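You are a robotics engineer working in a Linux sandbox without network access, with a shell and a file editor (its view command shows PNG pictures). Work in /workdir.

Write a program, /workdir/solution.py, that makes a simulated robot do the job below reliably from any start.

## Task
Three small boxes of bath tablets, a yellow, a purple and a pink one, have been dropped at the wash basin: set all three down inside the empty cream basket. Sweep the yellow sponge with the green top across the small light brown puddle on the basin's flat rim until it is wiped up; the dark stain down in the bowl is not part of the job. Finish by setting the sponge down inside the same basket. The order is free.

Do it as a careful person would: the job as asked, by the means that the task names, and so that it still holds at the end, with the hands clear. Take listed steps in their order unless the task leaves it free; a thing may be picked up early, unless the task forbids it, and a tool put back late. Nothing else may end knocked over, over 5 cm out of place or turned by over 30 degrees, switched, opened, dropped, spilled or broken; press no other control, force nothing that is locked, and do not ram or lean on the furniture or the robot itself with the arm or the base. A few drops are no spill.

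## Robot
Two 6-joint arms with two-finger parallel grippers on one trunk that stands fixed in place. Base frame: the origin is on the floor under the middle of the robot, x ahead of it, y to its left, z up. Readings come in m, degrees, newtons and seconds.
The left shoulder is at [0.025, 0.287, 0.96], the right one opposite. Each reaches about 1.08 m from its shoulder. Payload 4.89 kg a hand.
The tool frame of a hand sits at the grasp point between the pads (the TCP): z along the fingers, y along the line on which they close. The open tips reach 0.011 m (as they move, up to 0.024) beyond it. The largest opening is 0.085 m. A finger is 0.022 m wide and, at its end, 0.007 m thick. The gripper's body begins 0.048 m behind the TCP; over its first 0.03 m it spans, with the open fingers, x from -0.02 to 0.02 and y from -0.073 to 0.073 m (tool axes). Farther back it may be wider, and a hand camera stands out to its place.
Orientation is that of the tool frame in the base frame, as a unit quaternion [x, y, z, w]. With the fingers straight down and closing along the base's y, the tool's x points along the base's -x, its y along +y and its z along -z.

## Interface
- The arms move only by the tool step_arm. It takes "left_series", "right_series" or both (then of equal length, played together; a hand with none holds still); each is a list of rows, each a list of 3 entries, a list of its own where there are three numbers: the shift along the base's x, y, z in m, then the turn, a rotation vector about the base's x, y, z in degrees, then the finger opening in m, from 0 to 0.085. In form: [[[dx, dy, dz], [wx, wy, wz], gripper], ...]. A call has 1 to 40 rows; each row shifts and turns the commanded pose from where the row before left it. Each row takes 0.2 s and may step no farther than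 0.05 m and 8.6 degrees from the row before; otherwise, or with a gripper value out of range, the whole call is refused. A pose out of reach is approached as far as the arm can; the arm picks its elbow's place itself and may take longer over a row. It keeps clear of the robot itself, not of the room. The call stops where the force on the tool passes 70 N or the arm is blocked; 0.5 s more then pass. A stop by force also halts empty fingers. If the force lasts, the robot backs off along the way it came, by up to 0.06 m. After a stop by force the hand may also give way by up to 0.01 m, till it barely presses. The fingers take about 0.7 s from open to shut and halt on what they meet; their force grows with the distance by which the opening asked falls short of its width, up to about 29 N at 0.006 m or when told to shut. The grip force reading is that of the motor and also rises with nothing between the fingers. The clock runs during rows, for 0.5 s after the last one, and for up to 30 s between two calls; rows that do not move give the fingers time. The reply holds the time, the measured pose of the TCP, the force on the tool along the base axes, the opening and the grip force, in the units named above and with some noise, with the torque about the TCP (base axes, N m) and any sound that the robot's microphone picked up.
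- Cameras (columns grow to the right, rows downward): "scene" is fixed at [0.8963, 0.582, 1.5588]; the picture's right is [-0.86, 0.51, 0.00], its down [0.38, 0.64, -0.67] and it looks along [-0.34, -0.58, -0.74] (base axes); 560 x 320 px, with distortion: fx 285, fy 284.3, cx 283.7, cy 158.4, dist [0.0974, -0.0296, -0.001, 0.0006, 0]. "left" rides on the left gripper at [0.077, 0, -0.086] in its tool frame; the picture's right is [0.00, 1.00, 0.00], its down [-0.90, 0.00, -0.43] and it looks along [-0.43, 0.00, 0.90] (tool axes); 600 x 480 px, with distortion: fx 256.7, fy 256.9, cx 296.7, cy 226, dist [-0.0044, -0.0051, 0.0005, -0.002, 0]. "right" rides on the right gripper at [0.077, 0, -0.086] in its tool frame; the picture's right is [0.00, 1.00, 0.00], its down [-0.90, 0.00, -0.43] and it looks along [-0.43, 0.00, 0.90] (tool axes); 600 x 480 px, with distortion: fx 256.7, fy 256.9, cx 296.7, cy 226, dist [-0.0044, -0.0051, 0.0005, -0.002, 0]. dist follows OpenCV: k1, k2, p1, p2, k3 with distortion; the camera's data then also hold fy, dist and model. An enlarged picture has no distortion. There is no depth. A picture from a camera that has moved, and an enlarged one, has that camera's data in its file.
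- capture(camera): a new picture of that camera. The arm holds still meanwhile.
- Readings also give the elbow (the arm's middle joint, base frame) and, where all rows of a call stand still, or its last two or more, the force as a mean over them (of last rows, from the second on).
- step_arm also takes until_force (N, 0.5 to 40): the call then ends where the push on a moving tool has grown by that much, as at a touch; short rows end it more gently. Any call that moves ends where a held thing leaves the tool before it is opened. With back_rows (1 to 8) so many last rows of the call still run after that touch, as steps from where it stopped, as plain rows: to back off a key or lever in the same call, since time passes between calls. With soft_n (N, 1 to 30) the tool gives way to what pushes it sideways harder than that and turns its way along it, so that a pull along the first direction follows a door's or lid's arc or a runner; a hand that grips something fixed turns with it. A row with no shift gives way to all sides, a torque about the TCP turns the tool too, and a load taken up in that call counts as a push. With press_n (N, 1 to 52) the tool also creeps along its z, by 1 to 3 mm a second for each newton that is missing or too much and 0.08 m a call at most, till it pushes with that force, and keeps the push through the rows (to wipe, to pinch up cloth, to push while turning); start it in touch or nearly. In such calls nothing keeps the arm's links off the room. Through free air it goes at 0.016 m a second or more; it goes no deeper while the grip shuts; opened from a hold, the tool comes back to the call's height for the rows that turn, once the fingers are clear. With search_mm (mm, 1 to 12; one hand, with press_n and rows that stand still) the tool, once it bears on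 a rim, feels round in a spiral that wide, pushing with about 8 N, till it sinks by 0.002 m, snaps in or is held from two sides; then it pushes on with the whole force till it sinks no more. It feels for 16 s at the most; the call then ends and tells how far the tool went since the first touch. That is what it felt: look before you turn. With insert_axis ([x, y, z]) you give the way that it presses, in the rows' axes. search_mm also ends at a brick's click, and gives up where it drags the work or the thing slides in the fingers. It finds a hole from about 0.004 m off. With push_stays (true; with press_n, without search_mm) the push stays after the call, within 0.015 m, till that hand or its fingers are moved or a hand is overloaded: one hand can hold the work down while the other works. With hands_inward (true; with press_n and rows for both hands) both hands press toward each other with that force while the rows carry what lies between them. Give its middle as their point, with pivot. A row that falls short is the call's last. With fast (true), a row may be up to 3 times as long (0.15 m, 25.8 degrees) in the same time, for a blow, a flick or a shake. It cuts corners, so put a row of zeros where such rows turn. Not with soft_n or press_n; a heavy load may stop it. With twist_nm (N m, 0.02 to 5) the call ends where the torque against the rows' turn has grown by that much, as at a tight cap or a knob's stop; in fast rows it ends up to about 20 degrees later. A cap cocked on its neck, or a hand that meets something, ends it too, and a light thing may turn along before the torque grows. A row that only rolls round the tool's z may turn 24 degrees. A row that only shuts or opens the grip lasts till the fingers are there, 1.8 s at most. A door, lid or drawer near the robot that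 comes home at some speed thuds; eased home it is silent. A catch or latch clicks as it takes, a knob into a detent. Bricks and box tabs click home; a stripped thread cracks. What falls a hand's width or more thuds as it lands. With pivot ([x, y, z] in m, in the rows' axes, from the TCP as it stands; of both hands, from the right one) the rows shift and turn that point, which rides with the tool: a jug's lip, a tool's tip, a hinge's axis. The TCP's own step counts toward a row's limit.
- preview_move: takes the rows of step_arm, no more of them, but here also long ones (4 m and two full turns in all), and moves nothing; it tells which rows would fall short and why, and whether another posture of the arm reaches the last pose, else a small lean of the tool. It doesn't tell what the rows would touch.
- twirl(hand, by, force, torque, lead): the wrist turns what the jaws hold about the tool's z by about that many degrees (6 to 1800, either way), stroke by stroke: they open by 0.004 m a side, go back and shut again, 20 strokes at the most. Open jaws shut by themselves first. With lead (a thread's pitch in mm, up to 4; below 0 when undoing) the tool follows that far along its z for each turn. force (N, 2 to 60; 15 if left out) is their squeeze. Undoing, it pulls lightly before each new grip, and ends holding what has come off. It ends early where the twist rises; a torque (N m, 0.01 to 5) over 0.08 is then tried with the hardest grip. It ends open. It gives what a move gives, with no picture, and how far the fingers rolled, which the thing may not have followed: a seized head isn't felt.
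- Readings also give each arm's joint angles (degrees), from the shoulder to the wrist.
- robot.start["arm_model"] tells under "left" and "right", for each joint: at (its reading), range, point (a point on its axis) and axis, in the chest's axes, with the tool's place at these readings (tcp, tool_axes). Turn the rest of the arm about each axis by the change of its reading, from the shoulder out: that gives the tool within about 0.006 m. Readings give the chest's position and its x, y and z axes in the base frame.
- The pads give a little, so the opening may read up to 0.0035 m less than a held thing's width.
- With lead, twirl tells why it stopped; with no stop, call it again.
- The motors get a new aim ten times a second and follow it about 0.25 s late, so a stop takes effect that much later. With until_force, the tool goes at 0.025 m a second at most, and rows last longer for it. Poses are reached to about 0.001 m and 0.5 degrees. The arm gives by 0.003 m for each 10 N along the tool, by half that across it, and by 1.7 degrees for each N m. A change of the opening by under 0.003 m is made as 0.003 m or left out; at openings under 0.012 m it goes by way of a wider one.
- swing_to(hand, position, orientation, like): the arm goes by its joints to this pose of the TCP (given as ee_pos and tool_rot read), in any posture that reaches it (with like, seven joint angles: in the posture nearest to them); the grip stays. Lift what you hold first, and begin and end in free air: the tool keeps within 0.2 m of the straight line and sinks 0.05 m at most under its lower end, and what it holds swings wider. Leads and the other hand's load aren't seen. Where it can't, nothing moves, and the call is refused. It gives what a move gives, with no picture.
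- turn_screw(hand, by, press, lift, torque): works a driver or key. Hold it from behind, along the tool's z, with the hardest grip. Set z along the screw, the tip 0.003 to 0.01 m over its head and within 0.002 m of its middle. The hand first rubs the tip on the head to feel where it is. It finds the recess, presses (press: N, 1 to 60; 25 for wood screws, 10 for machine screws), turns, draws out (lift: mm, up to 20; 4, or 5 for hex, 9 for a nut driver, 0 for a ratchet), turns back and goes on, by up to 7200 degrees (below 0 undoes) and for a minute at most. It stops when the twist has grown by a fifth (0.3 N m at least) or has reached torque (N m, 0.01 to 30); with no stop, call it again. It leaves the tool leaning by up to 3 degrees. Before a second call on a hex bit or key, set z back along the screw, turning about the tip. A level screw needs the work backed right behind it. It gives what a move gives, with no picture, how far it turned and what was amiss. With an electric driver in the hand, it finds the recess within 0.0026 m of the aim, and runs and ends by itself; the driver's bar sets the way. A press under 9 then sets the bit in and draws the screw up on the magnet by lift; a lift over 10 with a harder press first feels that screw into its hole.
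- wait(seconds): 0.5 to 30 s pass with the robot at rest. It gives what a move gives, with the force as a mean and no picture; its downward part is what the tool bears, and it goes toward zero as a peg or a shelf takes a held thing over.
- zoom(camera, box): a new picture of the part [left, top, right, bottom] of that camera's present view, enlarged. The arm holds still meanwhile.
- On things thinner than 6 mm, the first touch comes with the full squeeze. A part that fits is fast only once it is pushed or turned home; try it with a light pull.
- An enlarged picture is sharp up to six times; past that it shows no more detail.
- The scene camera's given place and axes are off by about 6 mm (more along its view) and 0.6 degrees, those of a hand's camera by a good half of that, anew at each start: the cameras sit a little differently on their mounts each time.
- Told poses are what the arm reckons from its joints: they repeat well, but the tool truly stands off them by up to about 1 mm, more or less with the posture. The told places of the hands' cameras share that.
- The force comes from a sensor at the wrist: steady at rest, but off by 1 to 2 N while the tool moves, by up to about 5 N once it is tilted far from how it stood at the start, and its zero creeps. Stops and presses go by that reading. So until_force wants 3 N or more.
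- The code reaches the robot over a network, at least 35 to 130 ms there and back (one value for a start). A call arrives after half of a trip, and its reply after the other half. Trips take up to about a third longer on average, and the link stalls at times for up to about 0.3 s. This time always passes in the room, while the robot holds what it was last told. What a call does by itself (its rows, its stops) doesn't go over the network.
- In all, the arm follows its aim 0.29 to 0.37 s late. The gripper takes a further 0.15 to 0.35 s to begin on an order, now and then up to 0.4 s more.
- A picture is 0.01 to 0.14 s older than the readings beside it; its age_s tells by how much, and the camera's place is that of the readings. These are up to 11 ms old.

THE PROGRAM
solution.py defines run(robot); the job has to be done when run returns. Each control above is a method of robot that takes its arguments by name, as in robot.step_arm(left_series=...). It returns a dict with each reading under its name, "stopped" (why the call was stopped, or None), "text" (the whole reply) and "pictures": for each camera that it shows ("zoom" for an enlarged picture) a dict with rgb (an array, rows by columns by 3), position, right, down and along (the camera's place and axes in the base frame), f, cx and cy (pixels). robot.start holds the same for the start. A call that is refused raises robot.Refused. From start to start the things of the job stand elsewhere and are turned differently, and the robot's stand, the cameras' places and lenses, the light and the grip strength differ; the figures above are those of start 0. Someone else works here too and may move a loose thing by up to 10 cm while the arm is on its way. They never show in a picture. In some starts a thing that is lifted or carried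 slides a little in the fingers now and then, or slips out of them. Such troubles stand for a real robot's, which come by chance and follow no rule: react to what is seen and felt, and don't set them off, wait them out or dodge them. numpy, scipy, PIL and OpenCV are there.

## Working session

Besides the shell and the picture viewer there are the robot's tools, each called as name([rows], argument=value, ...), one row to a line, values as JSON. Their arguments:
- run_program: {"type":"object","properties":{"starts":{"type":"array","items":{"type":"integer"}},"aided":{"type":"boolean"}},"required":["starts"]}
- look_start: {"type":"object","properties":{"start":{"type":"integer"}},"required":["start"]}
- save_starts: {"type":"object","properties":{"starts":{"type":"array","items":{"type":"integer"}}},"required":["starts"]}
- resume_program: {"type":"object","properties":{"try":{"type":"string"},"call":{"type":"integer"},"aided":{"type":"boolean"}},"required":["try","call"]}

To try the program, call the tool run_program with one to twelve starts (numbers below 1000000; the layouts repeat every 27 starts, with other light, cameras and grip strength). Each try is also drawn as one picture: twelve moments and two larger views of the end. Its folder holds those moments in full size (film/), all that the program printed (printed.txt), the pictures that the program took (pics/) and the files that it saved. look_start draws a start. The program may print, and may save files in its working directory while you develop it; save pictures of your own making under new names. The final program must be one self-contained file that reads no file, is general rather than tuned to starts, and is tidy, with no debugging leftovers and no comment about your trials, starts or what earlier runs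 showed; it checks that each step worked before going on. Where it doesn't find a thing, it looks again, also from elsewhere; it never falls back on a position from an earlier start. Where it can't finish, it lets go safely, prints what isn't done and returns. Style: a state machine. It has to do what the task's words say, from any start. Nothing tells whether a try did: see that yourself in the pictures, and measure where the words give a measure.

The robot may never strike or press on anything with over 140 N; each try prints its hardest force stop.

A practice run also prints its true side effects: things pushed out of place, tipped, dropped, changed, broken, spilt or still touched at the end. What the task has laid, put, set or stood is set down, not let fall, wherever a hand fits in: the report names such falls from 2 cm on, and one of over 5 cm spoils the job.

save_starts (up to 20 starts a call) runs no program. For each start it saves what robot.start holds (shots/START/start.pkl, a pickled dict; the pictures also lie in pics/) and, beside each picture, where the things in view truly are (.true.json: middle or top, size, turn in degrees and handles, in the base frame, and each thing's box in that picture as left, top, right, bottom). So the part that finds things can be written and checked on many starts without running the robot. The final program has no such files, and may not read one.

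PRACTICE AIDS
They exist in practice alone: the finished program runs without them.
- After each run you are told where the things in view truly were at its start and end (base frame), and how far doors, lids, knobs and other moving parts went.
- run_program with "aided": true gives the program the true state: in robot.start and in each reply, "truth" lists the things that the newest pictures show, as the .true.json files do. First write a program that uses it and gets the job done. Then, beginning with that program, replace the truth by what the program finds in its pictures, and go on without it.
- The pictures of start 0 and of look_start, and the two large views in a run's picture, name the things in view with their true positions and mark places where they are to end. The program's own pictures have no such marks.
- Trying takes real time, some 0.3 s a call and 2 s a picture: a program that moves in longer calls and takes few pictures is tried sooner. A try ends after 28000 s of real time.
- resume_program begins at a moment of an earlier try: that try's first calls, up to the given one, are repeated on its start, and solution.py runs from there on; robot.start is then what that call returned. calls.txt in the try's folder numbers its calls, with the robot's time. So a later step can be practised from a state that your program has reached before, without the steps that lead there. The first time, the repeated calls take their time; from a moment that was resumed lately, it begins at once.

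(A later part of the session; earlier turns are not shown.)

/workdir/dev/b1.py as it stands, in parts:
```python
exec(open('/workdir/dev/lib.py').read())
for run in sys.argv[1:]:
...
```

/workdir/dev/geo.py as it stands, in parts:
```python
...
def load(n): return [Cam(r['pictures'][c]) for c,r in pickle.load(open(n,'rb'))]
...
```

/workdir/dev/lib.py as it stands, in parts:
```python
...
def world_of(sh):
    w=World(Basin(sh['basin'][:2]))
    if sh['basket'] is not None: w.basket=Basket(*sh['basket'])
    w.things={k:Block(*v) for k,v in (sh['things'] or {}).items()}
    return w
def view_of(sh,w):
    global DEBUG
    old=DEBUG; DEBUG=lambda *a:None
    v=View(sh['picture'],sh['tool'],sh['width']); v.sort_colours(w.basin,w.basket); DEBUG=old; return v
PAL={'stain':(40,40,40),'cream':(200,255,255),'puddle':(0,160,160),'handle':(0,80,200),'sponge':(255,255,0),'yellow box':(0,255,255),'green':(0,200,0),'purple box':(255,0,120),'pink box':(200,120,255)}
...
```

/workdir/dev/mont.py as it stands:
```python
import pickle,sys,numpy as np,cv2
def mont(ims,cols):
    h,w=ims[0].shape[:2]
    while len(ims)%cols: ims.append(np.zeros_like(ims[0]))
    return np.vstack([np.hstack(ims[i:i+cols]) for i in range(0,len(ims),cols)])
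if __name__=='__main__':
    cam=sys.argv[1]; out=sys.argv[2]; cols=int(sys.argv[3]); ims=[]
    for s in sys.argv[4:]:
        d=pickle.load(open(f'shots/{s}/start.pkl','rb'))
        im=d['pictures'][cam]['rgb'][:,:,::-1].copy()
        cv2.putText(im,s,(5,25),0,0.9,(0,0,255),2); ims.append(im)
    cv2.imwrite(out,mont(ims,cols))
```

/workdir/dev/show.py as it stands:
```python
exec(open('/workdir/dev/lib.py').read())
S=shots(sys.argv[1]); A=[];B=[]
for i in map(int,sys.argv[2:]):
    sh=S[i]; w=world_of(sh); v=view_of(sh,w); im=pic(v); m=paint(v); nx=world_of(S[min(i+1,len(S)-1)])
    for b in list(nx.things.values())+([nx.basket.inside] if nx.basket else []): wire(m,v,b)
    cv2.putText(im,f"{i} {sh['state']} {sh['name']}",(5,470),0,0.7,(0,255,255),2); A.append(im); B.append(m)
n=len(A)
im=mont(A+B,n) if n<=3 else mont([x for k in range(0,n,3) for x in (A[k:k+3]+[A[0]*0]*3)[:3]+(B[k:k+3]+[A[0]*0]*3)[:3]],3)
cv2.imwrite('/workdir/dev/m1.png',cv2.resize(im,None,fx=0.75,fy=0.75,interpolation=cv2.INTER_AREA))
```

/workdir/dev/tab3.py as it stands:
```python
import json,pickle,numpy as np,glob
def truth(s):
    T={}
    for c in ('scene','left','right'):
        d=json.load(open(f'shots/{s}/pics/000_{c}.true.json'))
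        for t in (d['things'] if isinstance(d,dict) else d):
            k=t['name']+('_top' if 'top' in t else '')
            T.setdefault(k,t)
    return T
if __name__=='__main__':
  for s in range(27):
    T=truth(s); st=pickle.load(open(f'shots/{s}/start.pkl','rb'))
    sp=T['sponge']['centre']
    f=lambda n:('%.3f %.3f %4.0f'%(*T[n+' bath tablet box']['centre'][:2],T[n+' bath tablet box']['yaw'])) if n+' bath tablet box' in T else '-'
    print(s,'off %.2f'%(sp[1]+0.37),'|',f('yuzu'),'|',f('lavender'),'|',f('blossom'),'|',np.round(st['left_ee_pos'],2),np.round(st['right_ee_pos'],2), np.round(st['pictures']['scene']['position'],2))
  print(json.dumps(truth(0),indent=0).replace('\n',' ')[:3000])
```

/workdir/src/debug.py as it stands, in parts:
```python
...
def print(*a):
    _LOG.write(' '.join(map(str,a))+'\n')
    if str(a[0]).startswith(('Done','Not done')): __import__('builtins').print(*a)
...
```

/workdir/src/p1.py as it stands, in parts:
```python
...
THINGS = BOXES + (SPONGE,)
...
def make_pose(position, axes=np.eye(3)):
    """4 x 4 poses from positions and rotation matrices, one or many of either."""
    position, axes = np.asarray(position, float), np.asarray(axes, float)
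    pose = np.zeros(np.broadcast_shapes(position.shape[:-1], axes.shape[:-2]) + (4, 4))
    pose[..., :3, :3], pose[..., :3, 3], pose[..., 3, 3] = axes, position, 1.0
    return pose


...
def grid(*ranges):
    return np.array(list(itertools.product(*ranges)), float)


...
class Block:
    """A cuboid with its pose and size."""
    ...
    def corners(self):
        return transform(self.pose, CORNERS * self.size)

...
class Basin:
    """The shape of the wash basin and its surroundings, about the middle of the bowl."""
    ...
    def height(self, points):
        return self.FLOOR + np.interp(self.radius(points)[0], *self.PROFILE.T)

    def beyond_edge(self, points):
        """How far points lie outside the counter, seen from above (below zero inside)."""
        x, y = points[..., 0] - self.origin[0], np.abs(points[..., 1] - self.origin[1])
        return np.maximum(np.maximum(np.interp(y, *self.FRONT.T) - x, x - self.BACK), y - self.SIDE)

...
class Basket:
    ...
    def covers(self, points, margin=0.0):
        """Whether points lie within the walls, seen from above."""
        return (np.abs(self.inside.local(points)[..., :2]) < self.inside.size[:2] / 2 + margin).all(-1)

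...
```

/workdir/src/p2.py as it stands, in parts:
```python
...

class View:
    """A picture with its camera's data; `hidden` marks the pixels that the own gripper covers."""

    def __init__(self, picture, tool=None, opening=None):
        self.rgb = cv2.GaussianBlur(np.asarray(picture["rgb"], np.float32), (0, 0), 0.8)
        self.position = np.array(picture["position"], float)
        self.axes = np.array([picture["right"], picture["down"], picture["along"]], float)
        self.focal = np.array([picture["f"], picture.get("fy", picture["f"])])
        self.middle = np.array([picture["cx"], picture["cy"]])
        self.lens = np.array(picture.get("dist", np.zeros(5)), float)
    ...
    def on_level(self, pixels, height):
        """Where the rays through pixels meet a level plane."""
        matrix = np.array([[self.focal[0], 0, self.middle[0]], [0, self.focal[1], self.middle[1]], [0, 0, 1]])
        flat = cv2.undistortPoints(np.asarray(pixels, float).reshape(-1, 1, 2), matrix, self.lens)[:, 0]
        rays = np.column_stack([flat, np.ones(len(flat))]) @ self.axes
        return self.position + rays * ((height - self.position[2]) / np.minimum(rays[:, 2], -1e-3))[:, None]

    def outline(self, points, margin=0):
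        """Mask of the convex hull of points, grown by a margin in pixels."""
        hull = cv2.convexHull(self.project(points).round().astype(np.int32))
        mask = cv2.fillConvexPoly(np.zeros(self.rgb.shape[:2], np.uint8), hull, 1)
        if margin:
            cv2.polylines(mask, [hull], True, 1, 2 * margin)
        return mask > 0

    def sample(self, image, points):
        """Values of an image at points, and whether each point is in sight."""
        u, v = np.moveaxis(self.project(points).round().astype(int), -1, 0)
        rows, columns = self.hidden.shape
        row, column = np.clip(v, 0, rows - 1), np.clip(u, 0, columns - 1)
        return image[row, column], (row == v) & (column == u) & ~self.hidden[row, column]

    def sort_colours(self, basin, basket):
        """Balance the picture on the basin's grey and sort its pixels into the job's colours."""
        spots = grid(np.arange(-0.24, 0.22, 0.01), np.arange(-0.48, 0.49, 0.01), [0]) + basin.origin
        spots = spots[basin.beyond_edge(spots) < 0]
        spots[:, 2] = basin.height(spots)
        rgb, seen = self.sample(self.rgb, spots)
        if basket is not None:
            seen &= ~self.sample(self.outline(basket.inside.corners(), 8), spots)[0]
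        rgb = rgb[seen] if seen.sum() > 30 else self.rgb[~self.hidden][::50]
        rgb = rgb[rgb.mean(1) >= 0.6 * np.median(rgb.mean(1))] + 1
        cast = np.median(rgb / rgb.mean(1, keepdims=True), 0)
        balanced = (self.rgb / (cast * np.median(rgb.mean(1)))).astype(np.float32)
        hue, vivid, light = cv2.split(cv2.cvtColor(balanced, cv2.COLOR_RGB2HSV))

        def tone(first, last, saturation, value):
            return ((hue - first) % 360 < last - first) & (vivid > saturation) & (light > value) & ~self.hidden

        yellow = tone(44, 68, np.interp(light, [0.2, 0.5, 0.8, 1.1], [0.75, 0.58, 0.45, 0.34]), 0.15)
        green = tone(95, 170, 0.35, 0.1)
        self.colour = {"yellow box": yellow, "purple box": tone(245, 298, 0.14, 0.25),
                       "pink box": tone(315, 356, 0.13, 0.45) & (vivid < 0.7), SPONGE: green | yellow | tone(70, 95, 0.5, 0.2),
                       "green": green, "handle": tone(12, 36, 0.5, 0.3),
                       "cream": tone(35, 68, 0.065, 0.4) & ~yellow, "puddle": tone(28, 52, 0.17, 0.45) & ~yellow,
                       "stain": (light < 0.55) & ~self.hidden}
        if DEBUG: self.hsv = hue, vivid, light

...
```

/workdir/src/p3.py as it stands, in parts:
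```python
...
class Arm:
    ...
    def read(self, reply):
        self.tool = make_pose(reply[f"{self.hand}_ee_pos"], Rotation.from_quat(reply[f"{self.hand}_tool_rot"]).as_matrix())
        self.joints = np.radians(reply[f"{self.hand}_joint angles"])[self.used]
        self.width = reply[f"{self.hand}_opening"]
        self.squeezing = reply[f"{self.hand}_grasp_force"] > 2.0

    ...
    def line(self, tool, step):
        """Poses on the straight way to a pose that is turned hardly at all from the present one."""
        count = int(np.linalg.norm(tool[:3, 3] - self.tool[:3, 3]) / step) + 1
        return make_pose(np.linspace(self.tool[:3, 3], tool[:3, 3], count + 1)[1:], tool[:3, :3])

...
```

```bash
cd /workdir && cut -c1-170 runs/012_start6/log.txt | grep -v "^   \.\." | head -130
```

```text
[0s cpu 0] SURVEY  
   basin [ 0.772 -0.064] 2.53
   #0 basket 0.92 [0.777 0.305 6.05 ] err [ 2. -0.] 0.0
   basin [ 0.776 -0.064] 2.10
[10s cpu 1] CHOOSE  
[10s cpu 1] PLAN yellow box 
[10s cpu 3] APPROACH yellow box left room 10 lean 0 w 0.022 camup False
   #2 thing yellow box 0.92 [0.832 0.06  0.673] thin-elev 0 err [-1 -3  0] true tilt 0 dyaw -1
[16s cpu 4] GRASP yellow box 
   #3 thing yellow box 0.90 [0.832 0.061 0.673] thin-elev 0 err [-1 -2  0] true tilt 0 dyaw 0
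   #4 held yellow box 0.94 [0.835 0.062 0.751] thin-elev 0 err [ 1 -1 -5] g 4.9 w 0.016 adj [-4. -1.  7.] 1
[26s cpu 4] CARRY yellow box 
   #5 held yellow box 0.96 [0.711 0.086 0.756] thin-elev 0 err [ 1 -1 -7] g 5.6 w 0.016 adj [ 0. -0.  3.] 3
[32s cpu 6] SET_DOWN yellow box [0.711 0.086 0.673] uv [-0.089 -0.211] lean 2 w 0.016
   #6 thing yellow box 0.94 [0.709 0.088 0.673] thin-elev 0 err [0 0 0]
[44s cpu 6] CHOOSE yellow box 
[44s cpu 6] PLAN yellow box 
[44s cpu 6] APPROACH yellow box left room 10 lean 30 w 0.06 camup True
   #7 thing yellow box 0.95 [0.707 0.09  0.673] thin-elev 0 err [-2  2  0]
[50s cpu 6] PLAN yellow box 
[50s cpu 7] APPROACH yellow box left room 10 lean 30 w 0.06 camup True
   #8 thing yellow box 0.92 [0.708 0.09  0.673] thin-elev 0 err [-1  2  0]
[51s cpu 7] GRASP yellow box 
   #9 thing yellow box 0.84 [0.706 0.092 0.673] thin-elev 0 err [-3  4  0]
   #10 held yellow box 0.97 [0.706 0.091 0.76 ] thin-elev 3 err [-2  3  4] g 5.5 w 0.0541 adj [ 2.  0. -1.] 2
[61s cpu 7] CARRY yellow box 
   #11 held yellow box 0.95 [0.827 0.35  0.905] thin-elev 2 err [0 3 2] g 4.8 w 0.0541 adj [-2. -1.  2.] 2
   #11 basket 0.82 [0.776 0.309 5.815] err [1. 4.] -0.2
[72s cpu 8] SET_DOWN yellow box [0.826 0.355 0.823] uv [0.054 0.04 ] lean 34 w 0.0541
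   #12 thing yellow box 0.96 [0.825 0.361 0.823] thin-elev 0 err [-1  4 -1]
[83s cpu 8] CHOOSE yellow box 
[83s cpu 8] PLAN purple box 
[83s cpu 8] APPROACH purple box left room 12 lean 16 w 0.06 camup True
   #13 thing purple box 0.89 [ 0.705 -0.058  0.673] thin-elev 0 err [-1  4  0] true tilt 0 dyaw 1
[90s cpu 9] PLAN purple box 
[90s cpu 9] APPROACH purple box left room 12 lean 16 w 0.06 camup True
   #14 thing purple box 0.91 [ 0.705 -0.058  0.673] thin-elev 0 err [-1  4  0] true tilt 0 dyaw 1
[92s cpu 9] GRASP purple box 
   #15 thing purple box 0.89 [ 0.704 -0.057  0.673] thin-elev 0 err [-2  5  0] true tilt 0 dyaw 1
   #16 held purple box 0.94 [ 0.705 -0.059  0.755] thin-elev 4 err [ 0  4 -1] g 6.4 w 0.0544 adj [-2. -0.  1.] 4
[102s cpu 9] CARRY purple box 
   #17 held purple box 0.88 [0.831 0.309 0.903] thin-elev 17 err [ 2 -8 -6] g 6.1 w 0.0544 adj [-12.   1.   2.] 17
   #17 basket 0.89 [0.777 0.309 6.008] err [2. 4.] 0.0
[110s cpu 10] CARRY purple box 
   #18 held purple box 0.91 [0.828 0.328 0.912] thin-elev 15 err [ 0  3 -4] g 5.6 w 0.0544 adj [10. -1.  1.] 15
   #18 basket 0.81 [0.777 0.31  5.476] err [2. 5.] -0.5
   #18 thing yellow box 0.90 [0.825 0.372 0.822] thin-elev 4 err [-1 15 -2]
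[113s cpu 11] CARRY purple box 
   #19 held purple box 0.88 [0.83  0.315 0.91 ] thin-elev 12 err [ 0 -4 -3] g 5.6 w 0.0544 adj [-4. -0. -4.] 12
   #19 basket 0.87 [0.777 0.31  5.807] err [2. 5.] -0.2
[116s cpu 11] CARRY purple box 
   #20 held purple box 0.93 [0.829 0.326 0.91 ] thin-elev 11 err [-1  3  0] g 6.0 w 0.0544 adj [ 6. -1.  1.] 11
   #20 basket 0.77 [0.776 0.309 5.957] err [1. 4.] -0.0
[118s cpu 12] CARRY purple box 
   #21 held purple box 0.89 [0.831 0.316 0.91 ] thin-elev 10 err [ 0 -2  0] g 5.9 w 0.0544 adj [-3.  0. -3.] 10
   #21 basket 0.85 [0.777 0.309 5.788] err [2. 4.] -0.2
[120s cpu 12] CARRY purple box 
   #22 held purple box 0.93 [0.83  0.322 0.908] thin-elev 8 err [0 2 0] g 5.8 w 0.0544 adj [3. 0. 2.] 9
   #22 basket 0.76 [0.777 0.309 5.882] err [2. 4.] -0.1
carry, purple box: the place for it doesn't become clear
[122s cpu 13] RECOVER purple box 
   #23 held purple box 0.95 [0.83  0.323 0.908] thin-elev 9 err [0 2 0] g 5.8 w 0.0544 adj [ 1. -0.  0.] 1
[122s cpu 13] CARRY purple box 
   #24 held purple box 0.91 [0.83  0.316 0.909] thin-elev 9 err [ 0 -2  1] g 5.5 w 0.0544 adj [-3.  0. -2.] 9
   #24 basket 0.84 [0.777 0.309 5.883] err [2. 4.] -0.1
[124s cpu 13] CARRY purple box 
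   #25 held purple box 0.94 [0.83  0.324 0.909] thin-elev 8 err [0 3 2] g 5.8 w 0.0544 adj [ 4. -0.  1.] 8
   #25 basket 0.76 [0.777 0.308 6.337] err [2. 3.] 0.3
[126s cpu 13] CARRY purple box 
   #26 held purple box 0.91 [0.83  0.318 0.908] thin-elev 2 err [0 2 2] g 5.1 w 0.0544 adj [-1. -0. -0.] 2
   #26 basket 0.86 [0.777 0.309 5.787] err [2. 4.] -0.2
   #26 thing pink box 0.72 [0.844 0.305 0.823] thin-elev 0 err [ 66 483 150] true tilt 0 dyaw 57
[128s cpu 15] CARRY purple box 
   #27 held purple box 0.94 [0.746 0.307 0.908] thin-elev 4 err [-1  3  2] g 5.2 w 0.0544 adj [ 2. -0.  1.] 4
   #27 basket 0.92 [0.776 0.309 6.264] err [1. 4.] 0.3
[136s cpu 17] SET_DOWN purple box [0.745 0.315 0.823] uv [-0.03  0.01] lean 22 w 0.0544
   #28 thing purple box 0.86 [0.747 0.314 0.815] thin-elev 7 err [ 2 -1 -9]
[147s cpu 17] CHOOSE purple box 
[147s cpu 17] PLAN pink box 
[147s cpu 18] APPROACH pink box left room 8 lean 16 w 0.06 camup True
   #29 thing pink box none
approach, pink box: it is not where it was
[149s cpu 18] RECOVER pink box 
[149s cpu 18] CHOOSE pink box 
   #30 thing pink box 0.87 [ 0.776 -0.175  0.673] thin-elev 0 err [-2  3  0] true tilt 0 dyaw 1
[156s cpu 18] PLAN pink box 
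[156s cpu 19] APPROACH pink box left room 9 lean 16 w 0.022 camup False
   #31 thing pink box 0.91 [ 0.776 -0.176  0.673] thin-elev 0 err [-2  2  0] true tilt 0 dyaw 0
[161s cpu 20] GRASP pink box 
   #32 thing pink box 0.84 [ 0.775 -0.176  0.673] thin-elev 0 err [-3  2  0] true tilt 0 dyaw 1
   #33 held pink box 0.87 [ 0.779 -0.178  0.754] thin-elev 0 err [ 0  0 -3] g 5.3 w 0.016 adj [-1. -0.  5.] 3
[170s cpu 20] CARRY pink box 
   #34 held pink box 0.93 [0.713 0.085 0.758] thin-elev 0 err [ 1 -1 -3] g 4.7 w 0.016 adj [-0. -1.  1.] 0
[178s cpu 22] CARRY pink box 
   #35 held pink box 0.94 [0.713 0.087 0.758] thin-elev 0 err [ 3  0 -3] g 5.1 w 0.016 adj [-2. -1.  1.] 2
[183s cpu 23] SET_DOWN pink box [0.711 0.086 0.673] uv [-0.089 -0.214] lean 21 w 0.016
   #36 thing pink box 0.64 [0.712 0.086 0.667] thin-elev 0 err [ 3  0 -6]
[194s cpu 23] CHOOSE pink box 
[194s cpu 23] PLAN pink box 
[194s cpu 23] APPROACH pink box left room 9 lean 16 w 0.06 camup False
   #37 thing pink box 0.89 [0.71  0.087 0.673] thin-elev 0 err [1 1 0]
[200s cpu 24] PLAN pink box 
[200s cpu 24] APPROACH pink box left room 9 lean 16 w 0.06 camup False
   #38 thing pink box 0.88 [0.71  0.089 0.673] thin-elev 0 err [1 3 0]
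[201s cpu 24] GRASP pink box 
   #39 thing pink box 0.88 [0.711 0.088 0.673] thin-elev 0 err [2 2 0]
   #40 held pink box 0.90 [0.712 0.089 0.755] thin-elev 5 err [2 1 0] g 5.9 w 0.0544 adj [ 1. -2.  2.] 5
[211s cpu 24] CARRY pink box 
   #41 held pink box 0.91 [0.834 0.323 0.903] thin-elev 1 err [ 1  4 -5] g 5.6 w 0.0544 adj [-2. -0.  6.] 1
   #41 basket 0.88 [0.779 0.311 5.697] err [4. 6.] -0.3
   #41 thing yellow box 0.75 [0.827 0.362 0.791] thin-elev 31 err [  1   5 -33]
[222s cpu 26] SET_DOWN pink box [0.833 0.318 0.823] uv [0.054 0.002] lean 19 w 0.0544
   #42 thing pink box 0.84 [0.832 0.322 0.823] thin-elev 0 err [ 1  6 -1]
[233s cpu 26] CHOOSE pink box 
   #43 thing sponge 0.93 [ 0.75  -0.42   0.806] thin-elev 90 err [0 0 0] true tilt 0
   #43 puddle rim [(981, array([ 0.614, -0.45 ]), array([ 0.686, -0.376]))] 16582
[244s cpu 27] PLAN sponge 
[244s cpu 27] APPROACH sponge right room 11 lean 38 w 0.06 camup True
   route right [0, 9] least 11
   #44 thing sponge 0.92 [ 0.75  -0.421  0.806] thin-elev 90 err [ 0 -1  0] true tilt 0
[247s cpu 27] GRASP sponge 
   #45 thing sponge 0.94 [ 0.75  -0.421  0.806] thin-elev 90 err [ 0 -1  0] true tilt 0
   #46 held sponge 0.94 [ 0.75  -0.422  0.886] thin-elev 87 err [0 1 2] true tilt 0 g 4.6 w 0.0439 adj [-1.  0.  5.] 3
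[257s cpu 28] WIPE sponge 
   route right [0, 6, 9] least 8
   #47 held sponge 0.95 [ 0.712 -0.421  0.856] thin-elev 90 err [0 0 2] true tilt 3 g 5.1 w 0.0439 adj [ 0. -0.  0.] 0
[279s cpu 28] CARRY sponge 
carry, sponge: no free place to set it down
[279s cpu 28] RECOVER sponge 
   #48 held sponge 0.95 [ 0.712 -0.421  0.899] thin-elev 89 err [0 0 1] true tilt 3 g 4.9 w 0.0439 adj [-1.  0.  1.] 1
```

```bash
cd /workdir && python dev/show.py 12:6 16 17 18 26 28 41
```

```text
(no output)
```

View /workdir/dev/m1.png

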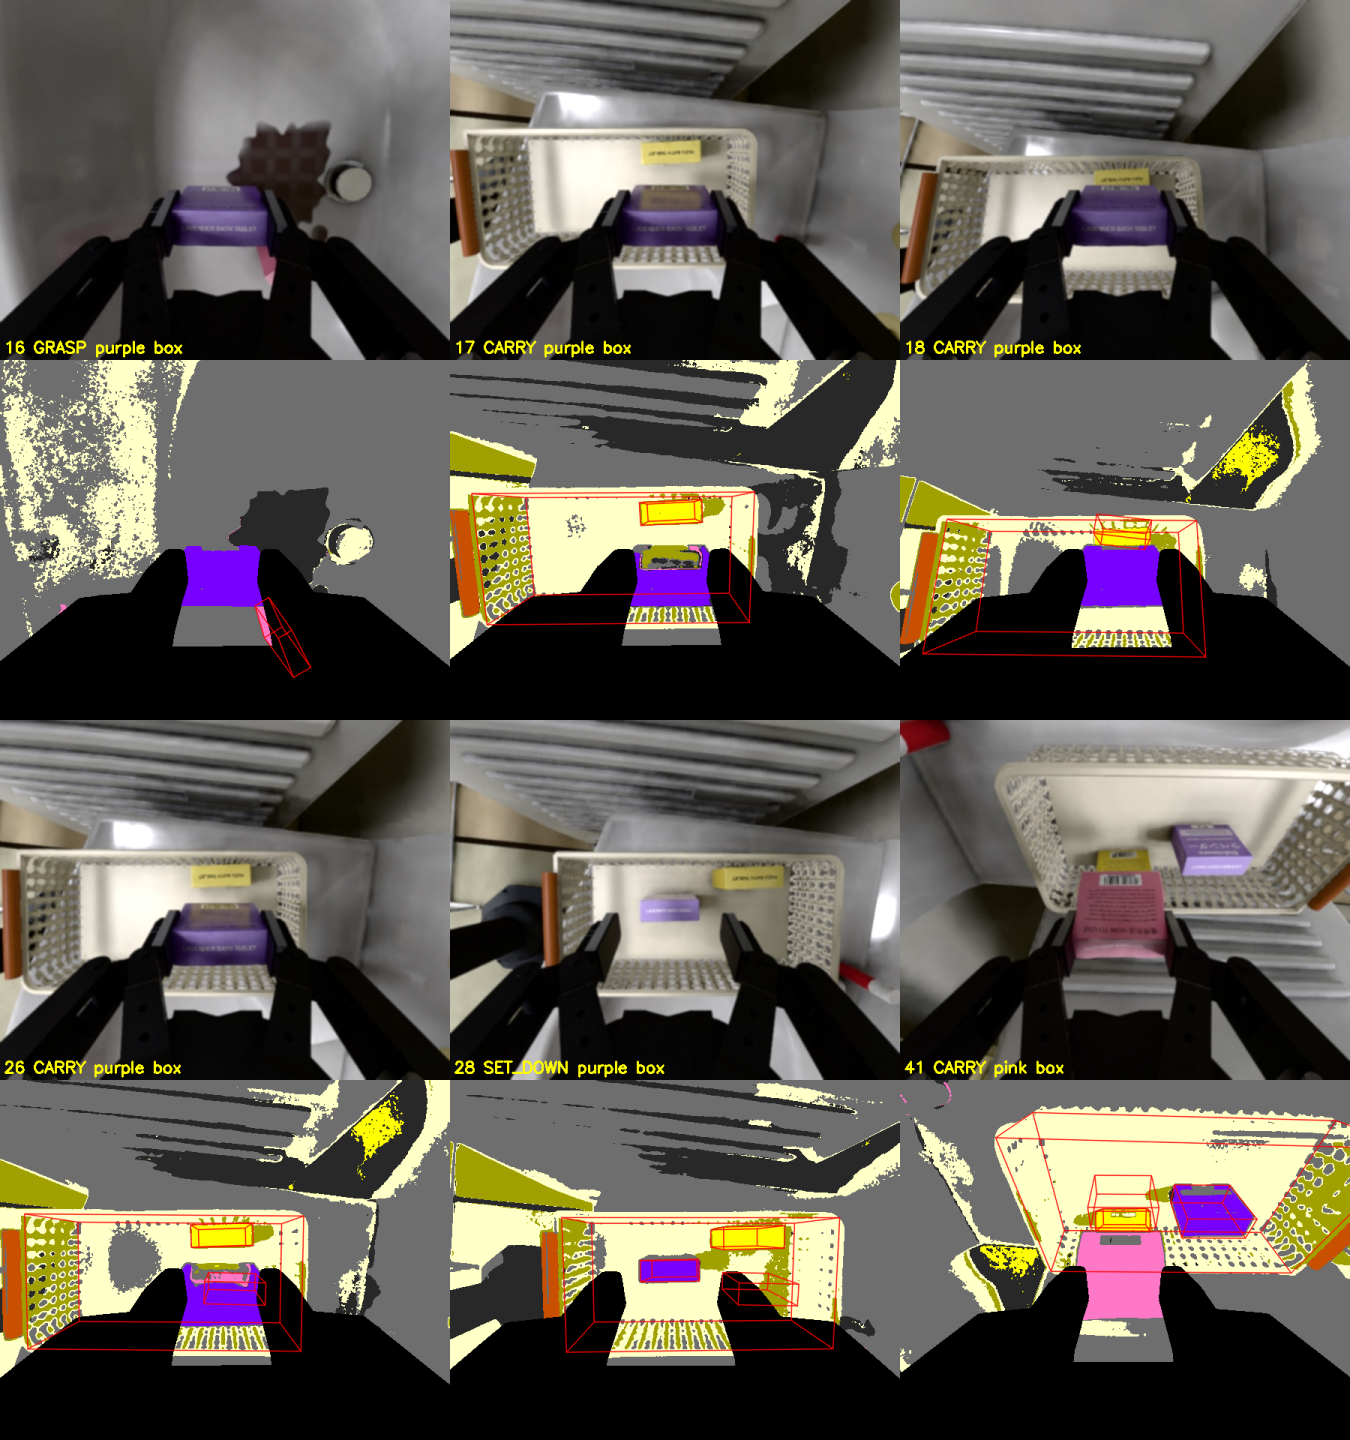

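```bash
cd /workdir && python - <<'EOF'
import re
p=open('src/p2.py').read()
old=p[p.index("    def sort_colours"):p.index("        def tone(")]
new='''    def measure_cast(self, basin):
        """How many spots of the grey basin the view shows, and the tint that the camera gives them."""
        spots = grid(np.arange(-0.24, 0.22, 0.01), np.arange(-0.48, 0.49, 0.01), [0]) + basin.origin
        spots = spots[basin.beyond_edge(spots) < 0]
        spots[:, 2] = basin.height(spots)
        rgb, seen = self.sample(self.rgb + 1, spots)
        rgb = np.vstack([rgb[seen], np.ones(3)])
        return len(rgb), np.median(rgb / rgb.mean(1, keepdims=True), 0)

    def sort_colours(self, cast):
        """Take the camera's tint out of the picture and sort its pixels into the job's colours."""
        balanced = self.rgb / (cast * np.median(self.rgb[~self.hidden].mean(1)))
        hue, vivid, light = cv2.split(cv2.cvtColor(balanced.astype(np.float32), cv2.COLOR_RGB2HSV))
        self.hidden &= grown(light < 0.3, 2) | ((light < 0.8) & (vivid < 0.2))

'''
p=p.replace(old,new)
p=p.replace('''class View:
''','''def grown(mask, pixels):
    return cv2.dilate(mask.astype(np.uint8), np.ones((2 * pixels + 1,) * 2, np.uint8)) > 0


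class View:
''',1)
open('src/p2.py','w').write(p)
l=open('dev/lib.py').read()
l=l.replace('''def view_of(sh,w):''','''def casts_of(S):
    c={}
    for sh in S:
        if sh['hand'] in c and c[sh['hand']][0]>1400: sh['cast']=c[sh['hand']][1]; continue
        m=View(sh['picture'],sh['tool'],sh['width']).measure_cast(Basin(sh['basin'][:2]))
        c[sh['hand']]=max(c.get(sh['hand'],(0,0)),m,key=lambda x:x[0]); sh['cast']=c[sh['hand']][1]
    return S
_shots=shots
def shots(run): return casts_of(_shots(run))
TN={'yellow box':'yuzu bath tablet box','purple box':'lavender bath tablet box','pink box':'blossom bath tablet box','sponge':'sponge'}
def view_of(sh,w=None):''').replace("v.sort_colours(w.basin,w.basket)","v.sort_colours(sh['cast'])")
open('dev/lib.py','w').write(l)
EOF
cat > dev/b2.py <<'EOF'
# pixel statistics: things vs background
exec(open('/workdir/dev/lib.py').read())
import collections
D=collections.defaultdict(list); rng=np.random.default_rng(0)
for run in sys.argv[1:]:
    S=shots(run); seenkeys=collections.Counter()
    for i,sh in enumerate(S[:-1]):
        key=(sh['state'],sh['name']); seenkeys[key]+=1
        if seenkeys[key]>3: continue
        v=view_of(sh); w=world_of(S[i+1]); w0=world_of(sh); blocks={}
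        for n in THINGS:
            t=sh['truth'].get(TN[n]); c=[]
            if sh['grip'] is not None and n==sh['name']: c=[Block(sh['tool']@sh['grip'][0],sh['grip'][1])]
            else: c=[x.things[n] for x in (w,w0) if n in x.things]
            c=[b for b in c if t and np.linalg.norm(b.centre-t['centre'])<0.008]
            blocks[n]=(c[0],True) if c else (Block(make_pose(t['centre']),[0.1]*3),False) if t else (None,False)
        masks={n:v.outline(b.corners(),7) for n,(b,ok) in blocks.items() if b}
        anym=np.any(list(masks.values()),0); H=np.dstack(v.hsv)
        rows,cols=np.indices(v.hidden.shape)
        onc=(w.basin.beyond_edge(v.on_level(np.dstack([cols,rows]),0.79))<0).reshape(rows.shape)
        bg=H[~anym&~v.hidden&onc]
        if len(bg): D['bg'].append(bg[rng.integers(len(bg),size=30000)])
        for n,(b,ok) in blocks.items():
            if not ok: continue
            m=cv2.erode(v.outline(b.corners()).astype(np.uint8),np.ones((11,11)))>0
            m&=~v.hidden
            for o in masks:
                if o!=n: m&=~masks[o]
            if w.basket and not w.basket.covers(b.centre): m&=~v.outline(w.basket.inside.corners(),5)
            if m.sum()>200: D[n].append(H[m][rng.integers(m.sum(),size=2000)])
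D={k:np.vstack(x) for k,x in D.items()}
pickle.dump(D,open('/tmp/px.pkl','wb')); print({k:len(x) for k,x in D.items()})
EOF
python dev/b2.py 10 12:1 12:4 12:6 12:9
cat > dev/b3.py <<'EOF'
import pickle,numpy as np,cv2
D=pickle.load(open('/tmp/px.pkl','rb'))
def panel(fg,bg,xr,yr,ix,iy,title,xt,yt):
    W=420;H=300
    def h(a): 
        x=np.histogram2d(a[:,iy],a[:,ix],bins=(H//3,W//3),range=(yr,xr))[0][::-1]; return cv2.resize(np.clip(np.log1p(x)/6,0,1),(W,H),interpolation=cv2.INTER_NEAREST)
    im=np.dstack([h(bg),h(fg),h(bg)])*255; im=np.ascontiguousarray(im.astype(np.uint8))
    for t in xt: x=int((t-xr[0])/(xr[1]-xr[0])*W); cv2.line(im,(x,0),(x,H),(70,70,70)); cv2.putText(im,str(t),(x+1,H-3),0,0.4,(0,255,255))
    for t in yt: y=H-int((t-yr[0])/(yr[1]-yr[0])*H); cv2.line(im,(0,y),(W,y),(70,70,70)); cv2.putText(im,str(t),(1,y-2),0,0.4,(0,255,255))
    cv2.putText(im,title,(100,15),0,0.5,(255,255,255)); return im
rows=[]
for n,(a,b),(c,d) in (('yellow box',(20,90),(44,68)),('purple box',(220,320),(245,298)),('pink box',(300,390),(315,356)),('sponge',(30,190),(95,170))):
    def un(x): x=x.copy(); x[:,0]=(x[:,0]-a)%360+a; return x
    f,g=un(D[n]),un(D['bg'])
    p1=panel(f,g[g[:,2]>0.3],(a,b),(0,1),0,1,n+' hue/sat',range(a,b,10 if b-a<120 else 20),[0.2,0.4,0.6,0.8])
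    p2=panel(f[(f[:,0]>c)&(f[:,0]<d)],g[(g[:,0]>c)&(g[:,0]<d)],(0,2.8),(0,1),2,1,n+' light/sat',[0.4,0.8,1.2,1.6,2.0,2.4],[0.2,0.4,0.6,0.8])
    rows.append(np.hstack([p1,p2]))
cv2.imwrite('/workdir/dev/m2.png',np.vstack(rows))
EOF
python dev/b3.py
```

```text
{'bg': 6540000, 'yellow box': 214000, 'purple box': 220000, 'pink box': 188000, 'sponge': 122000}
```

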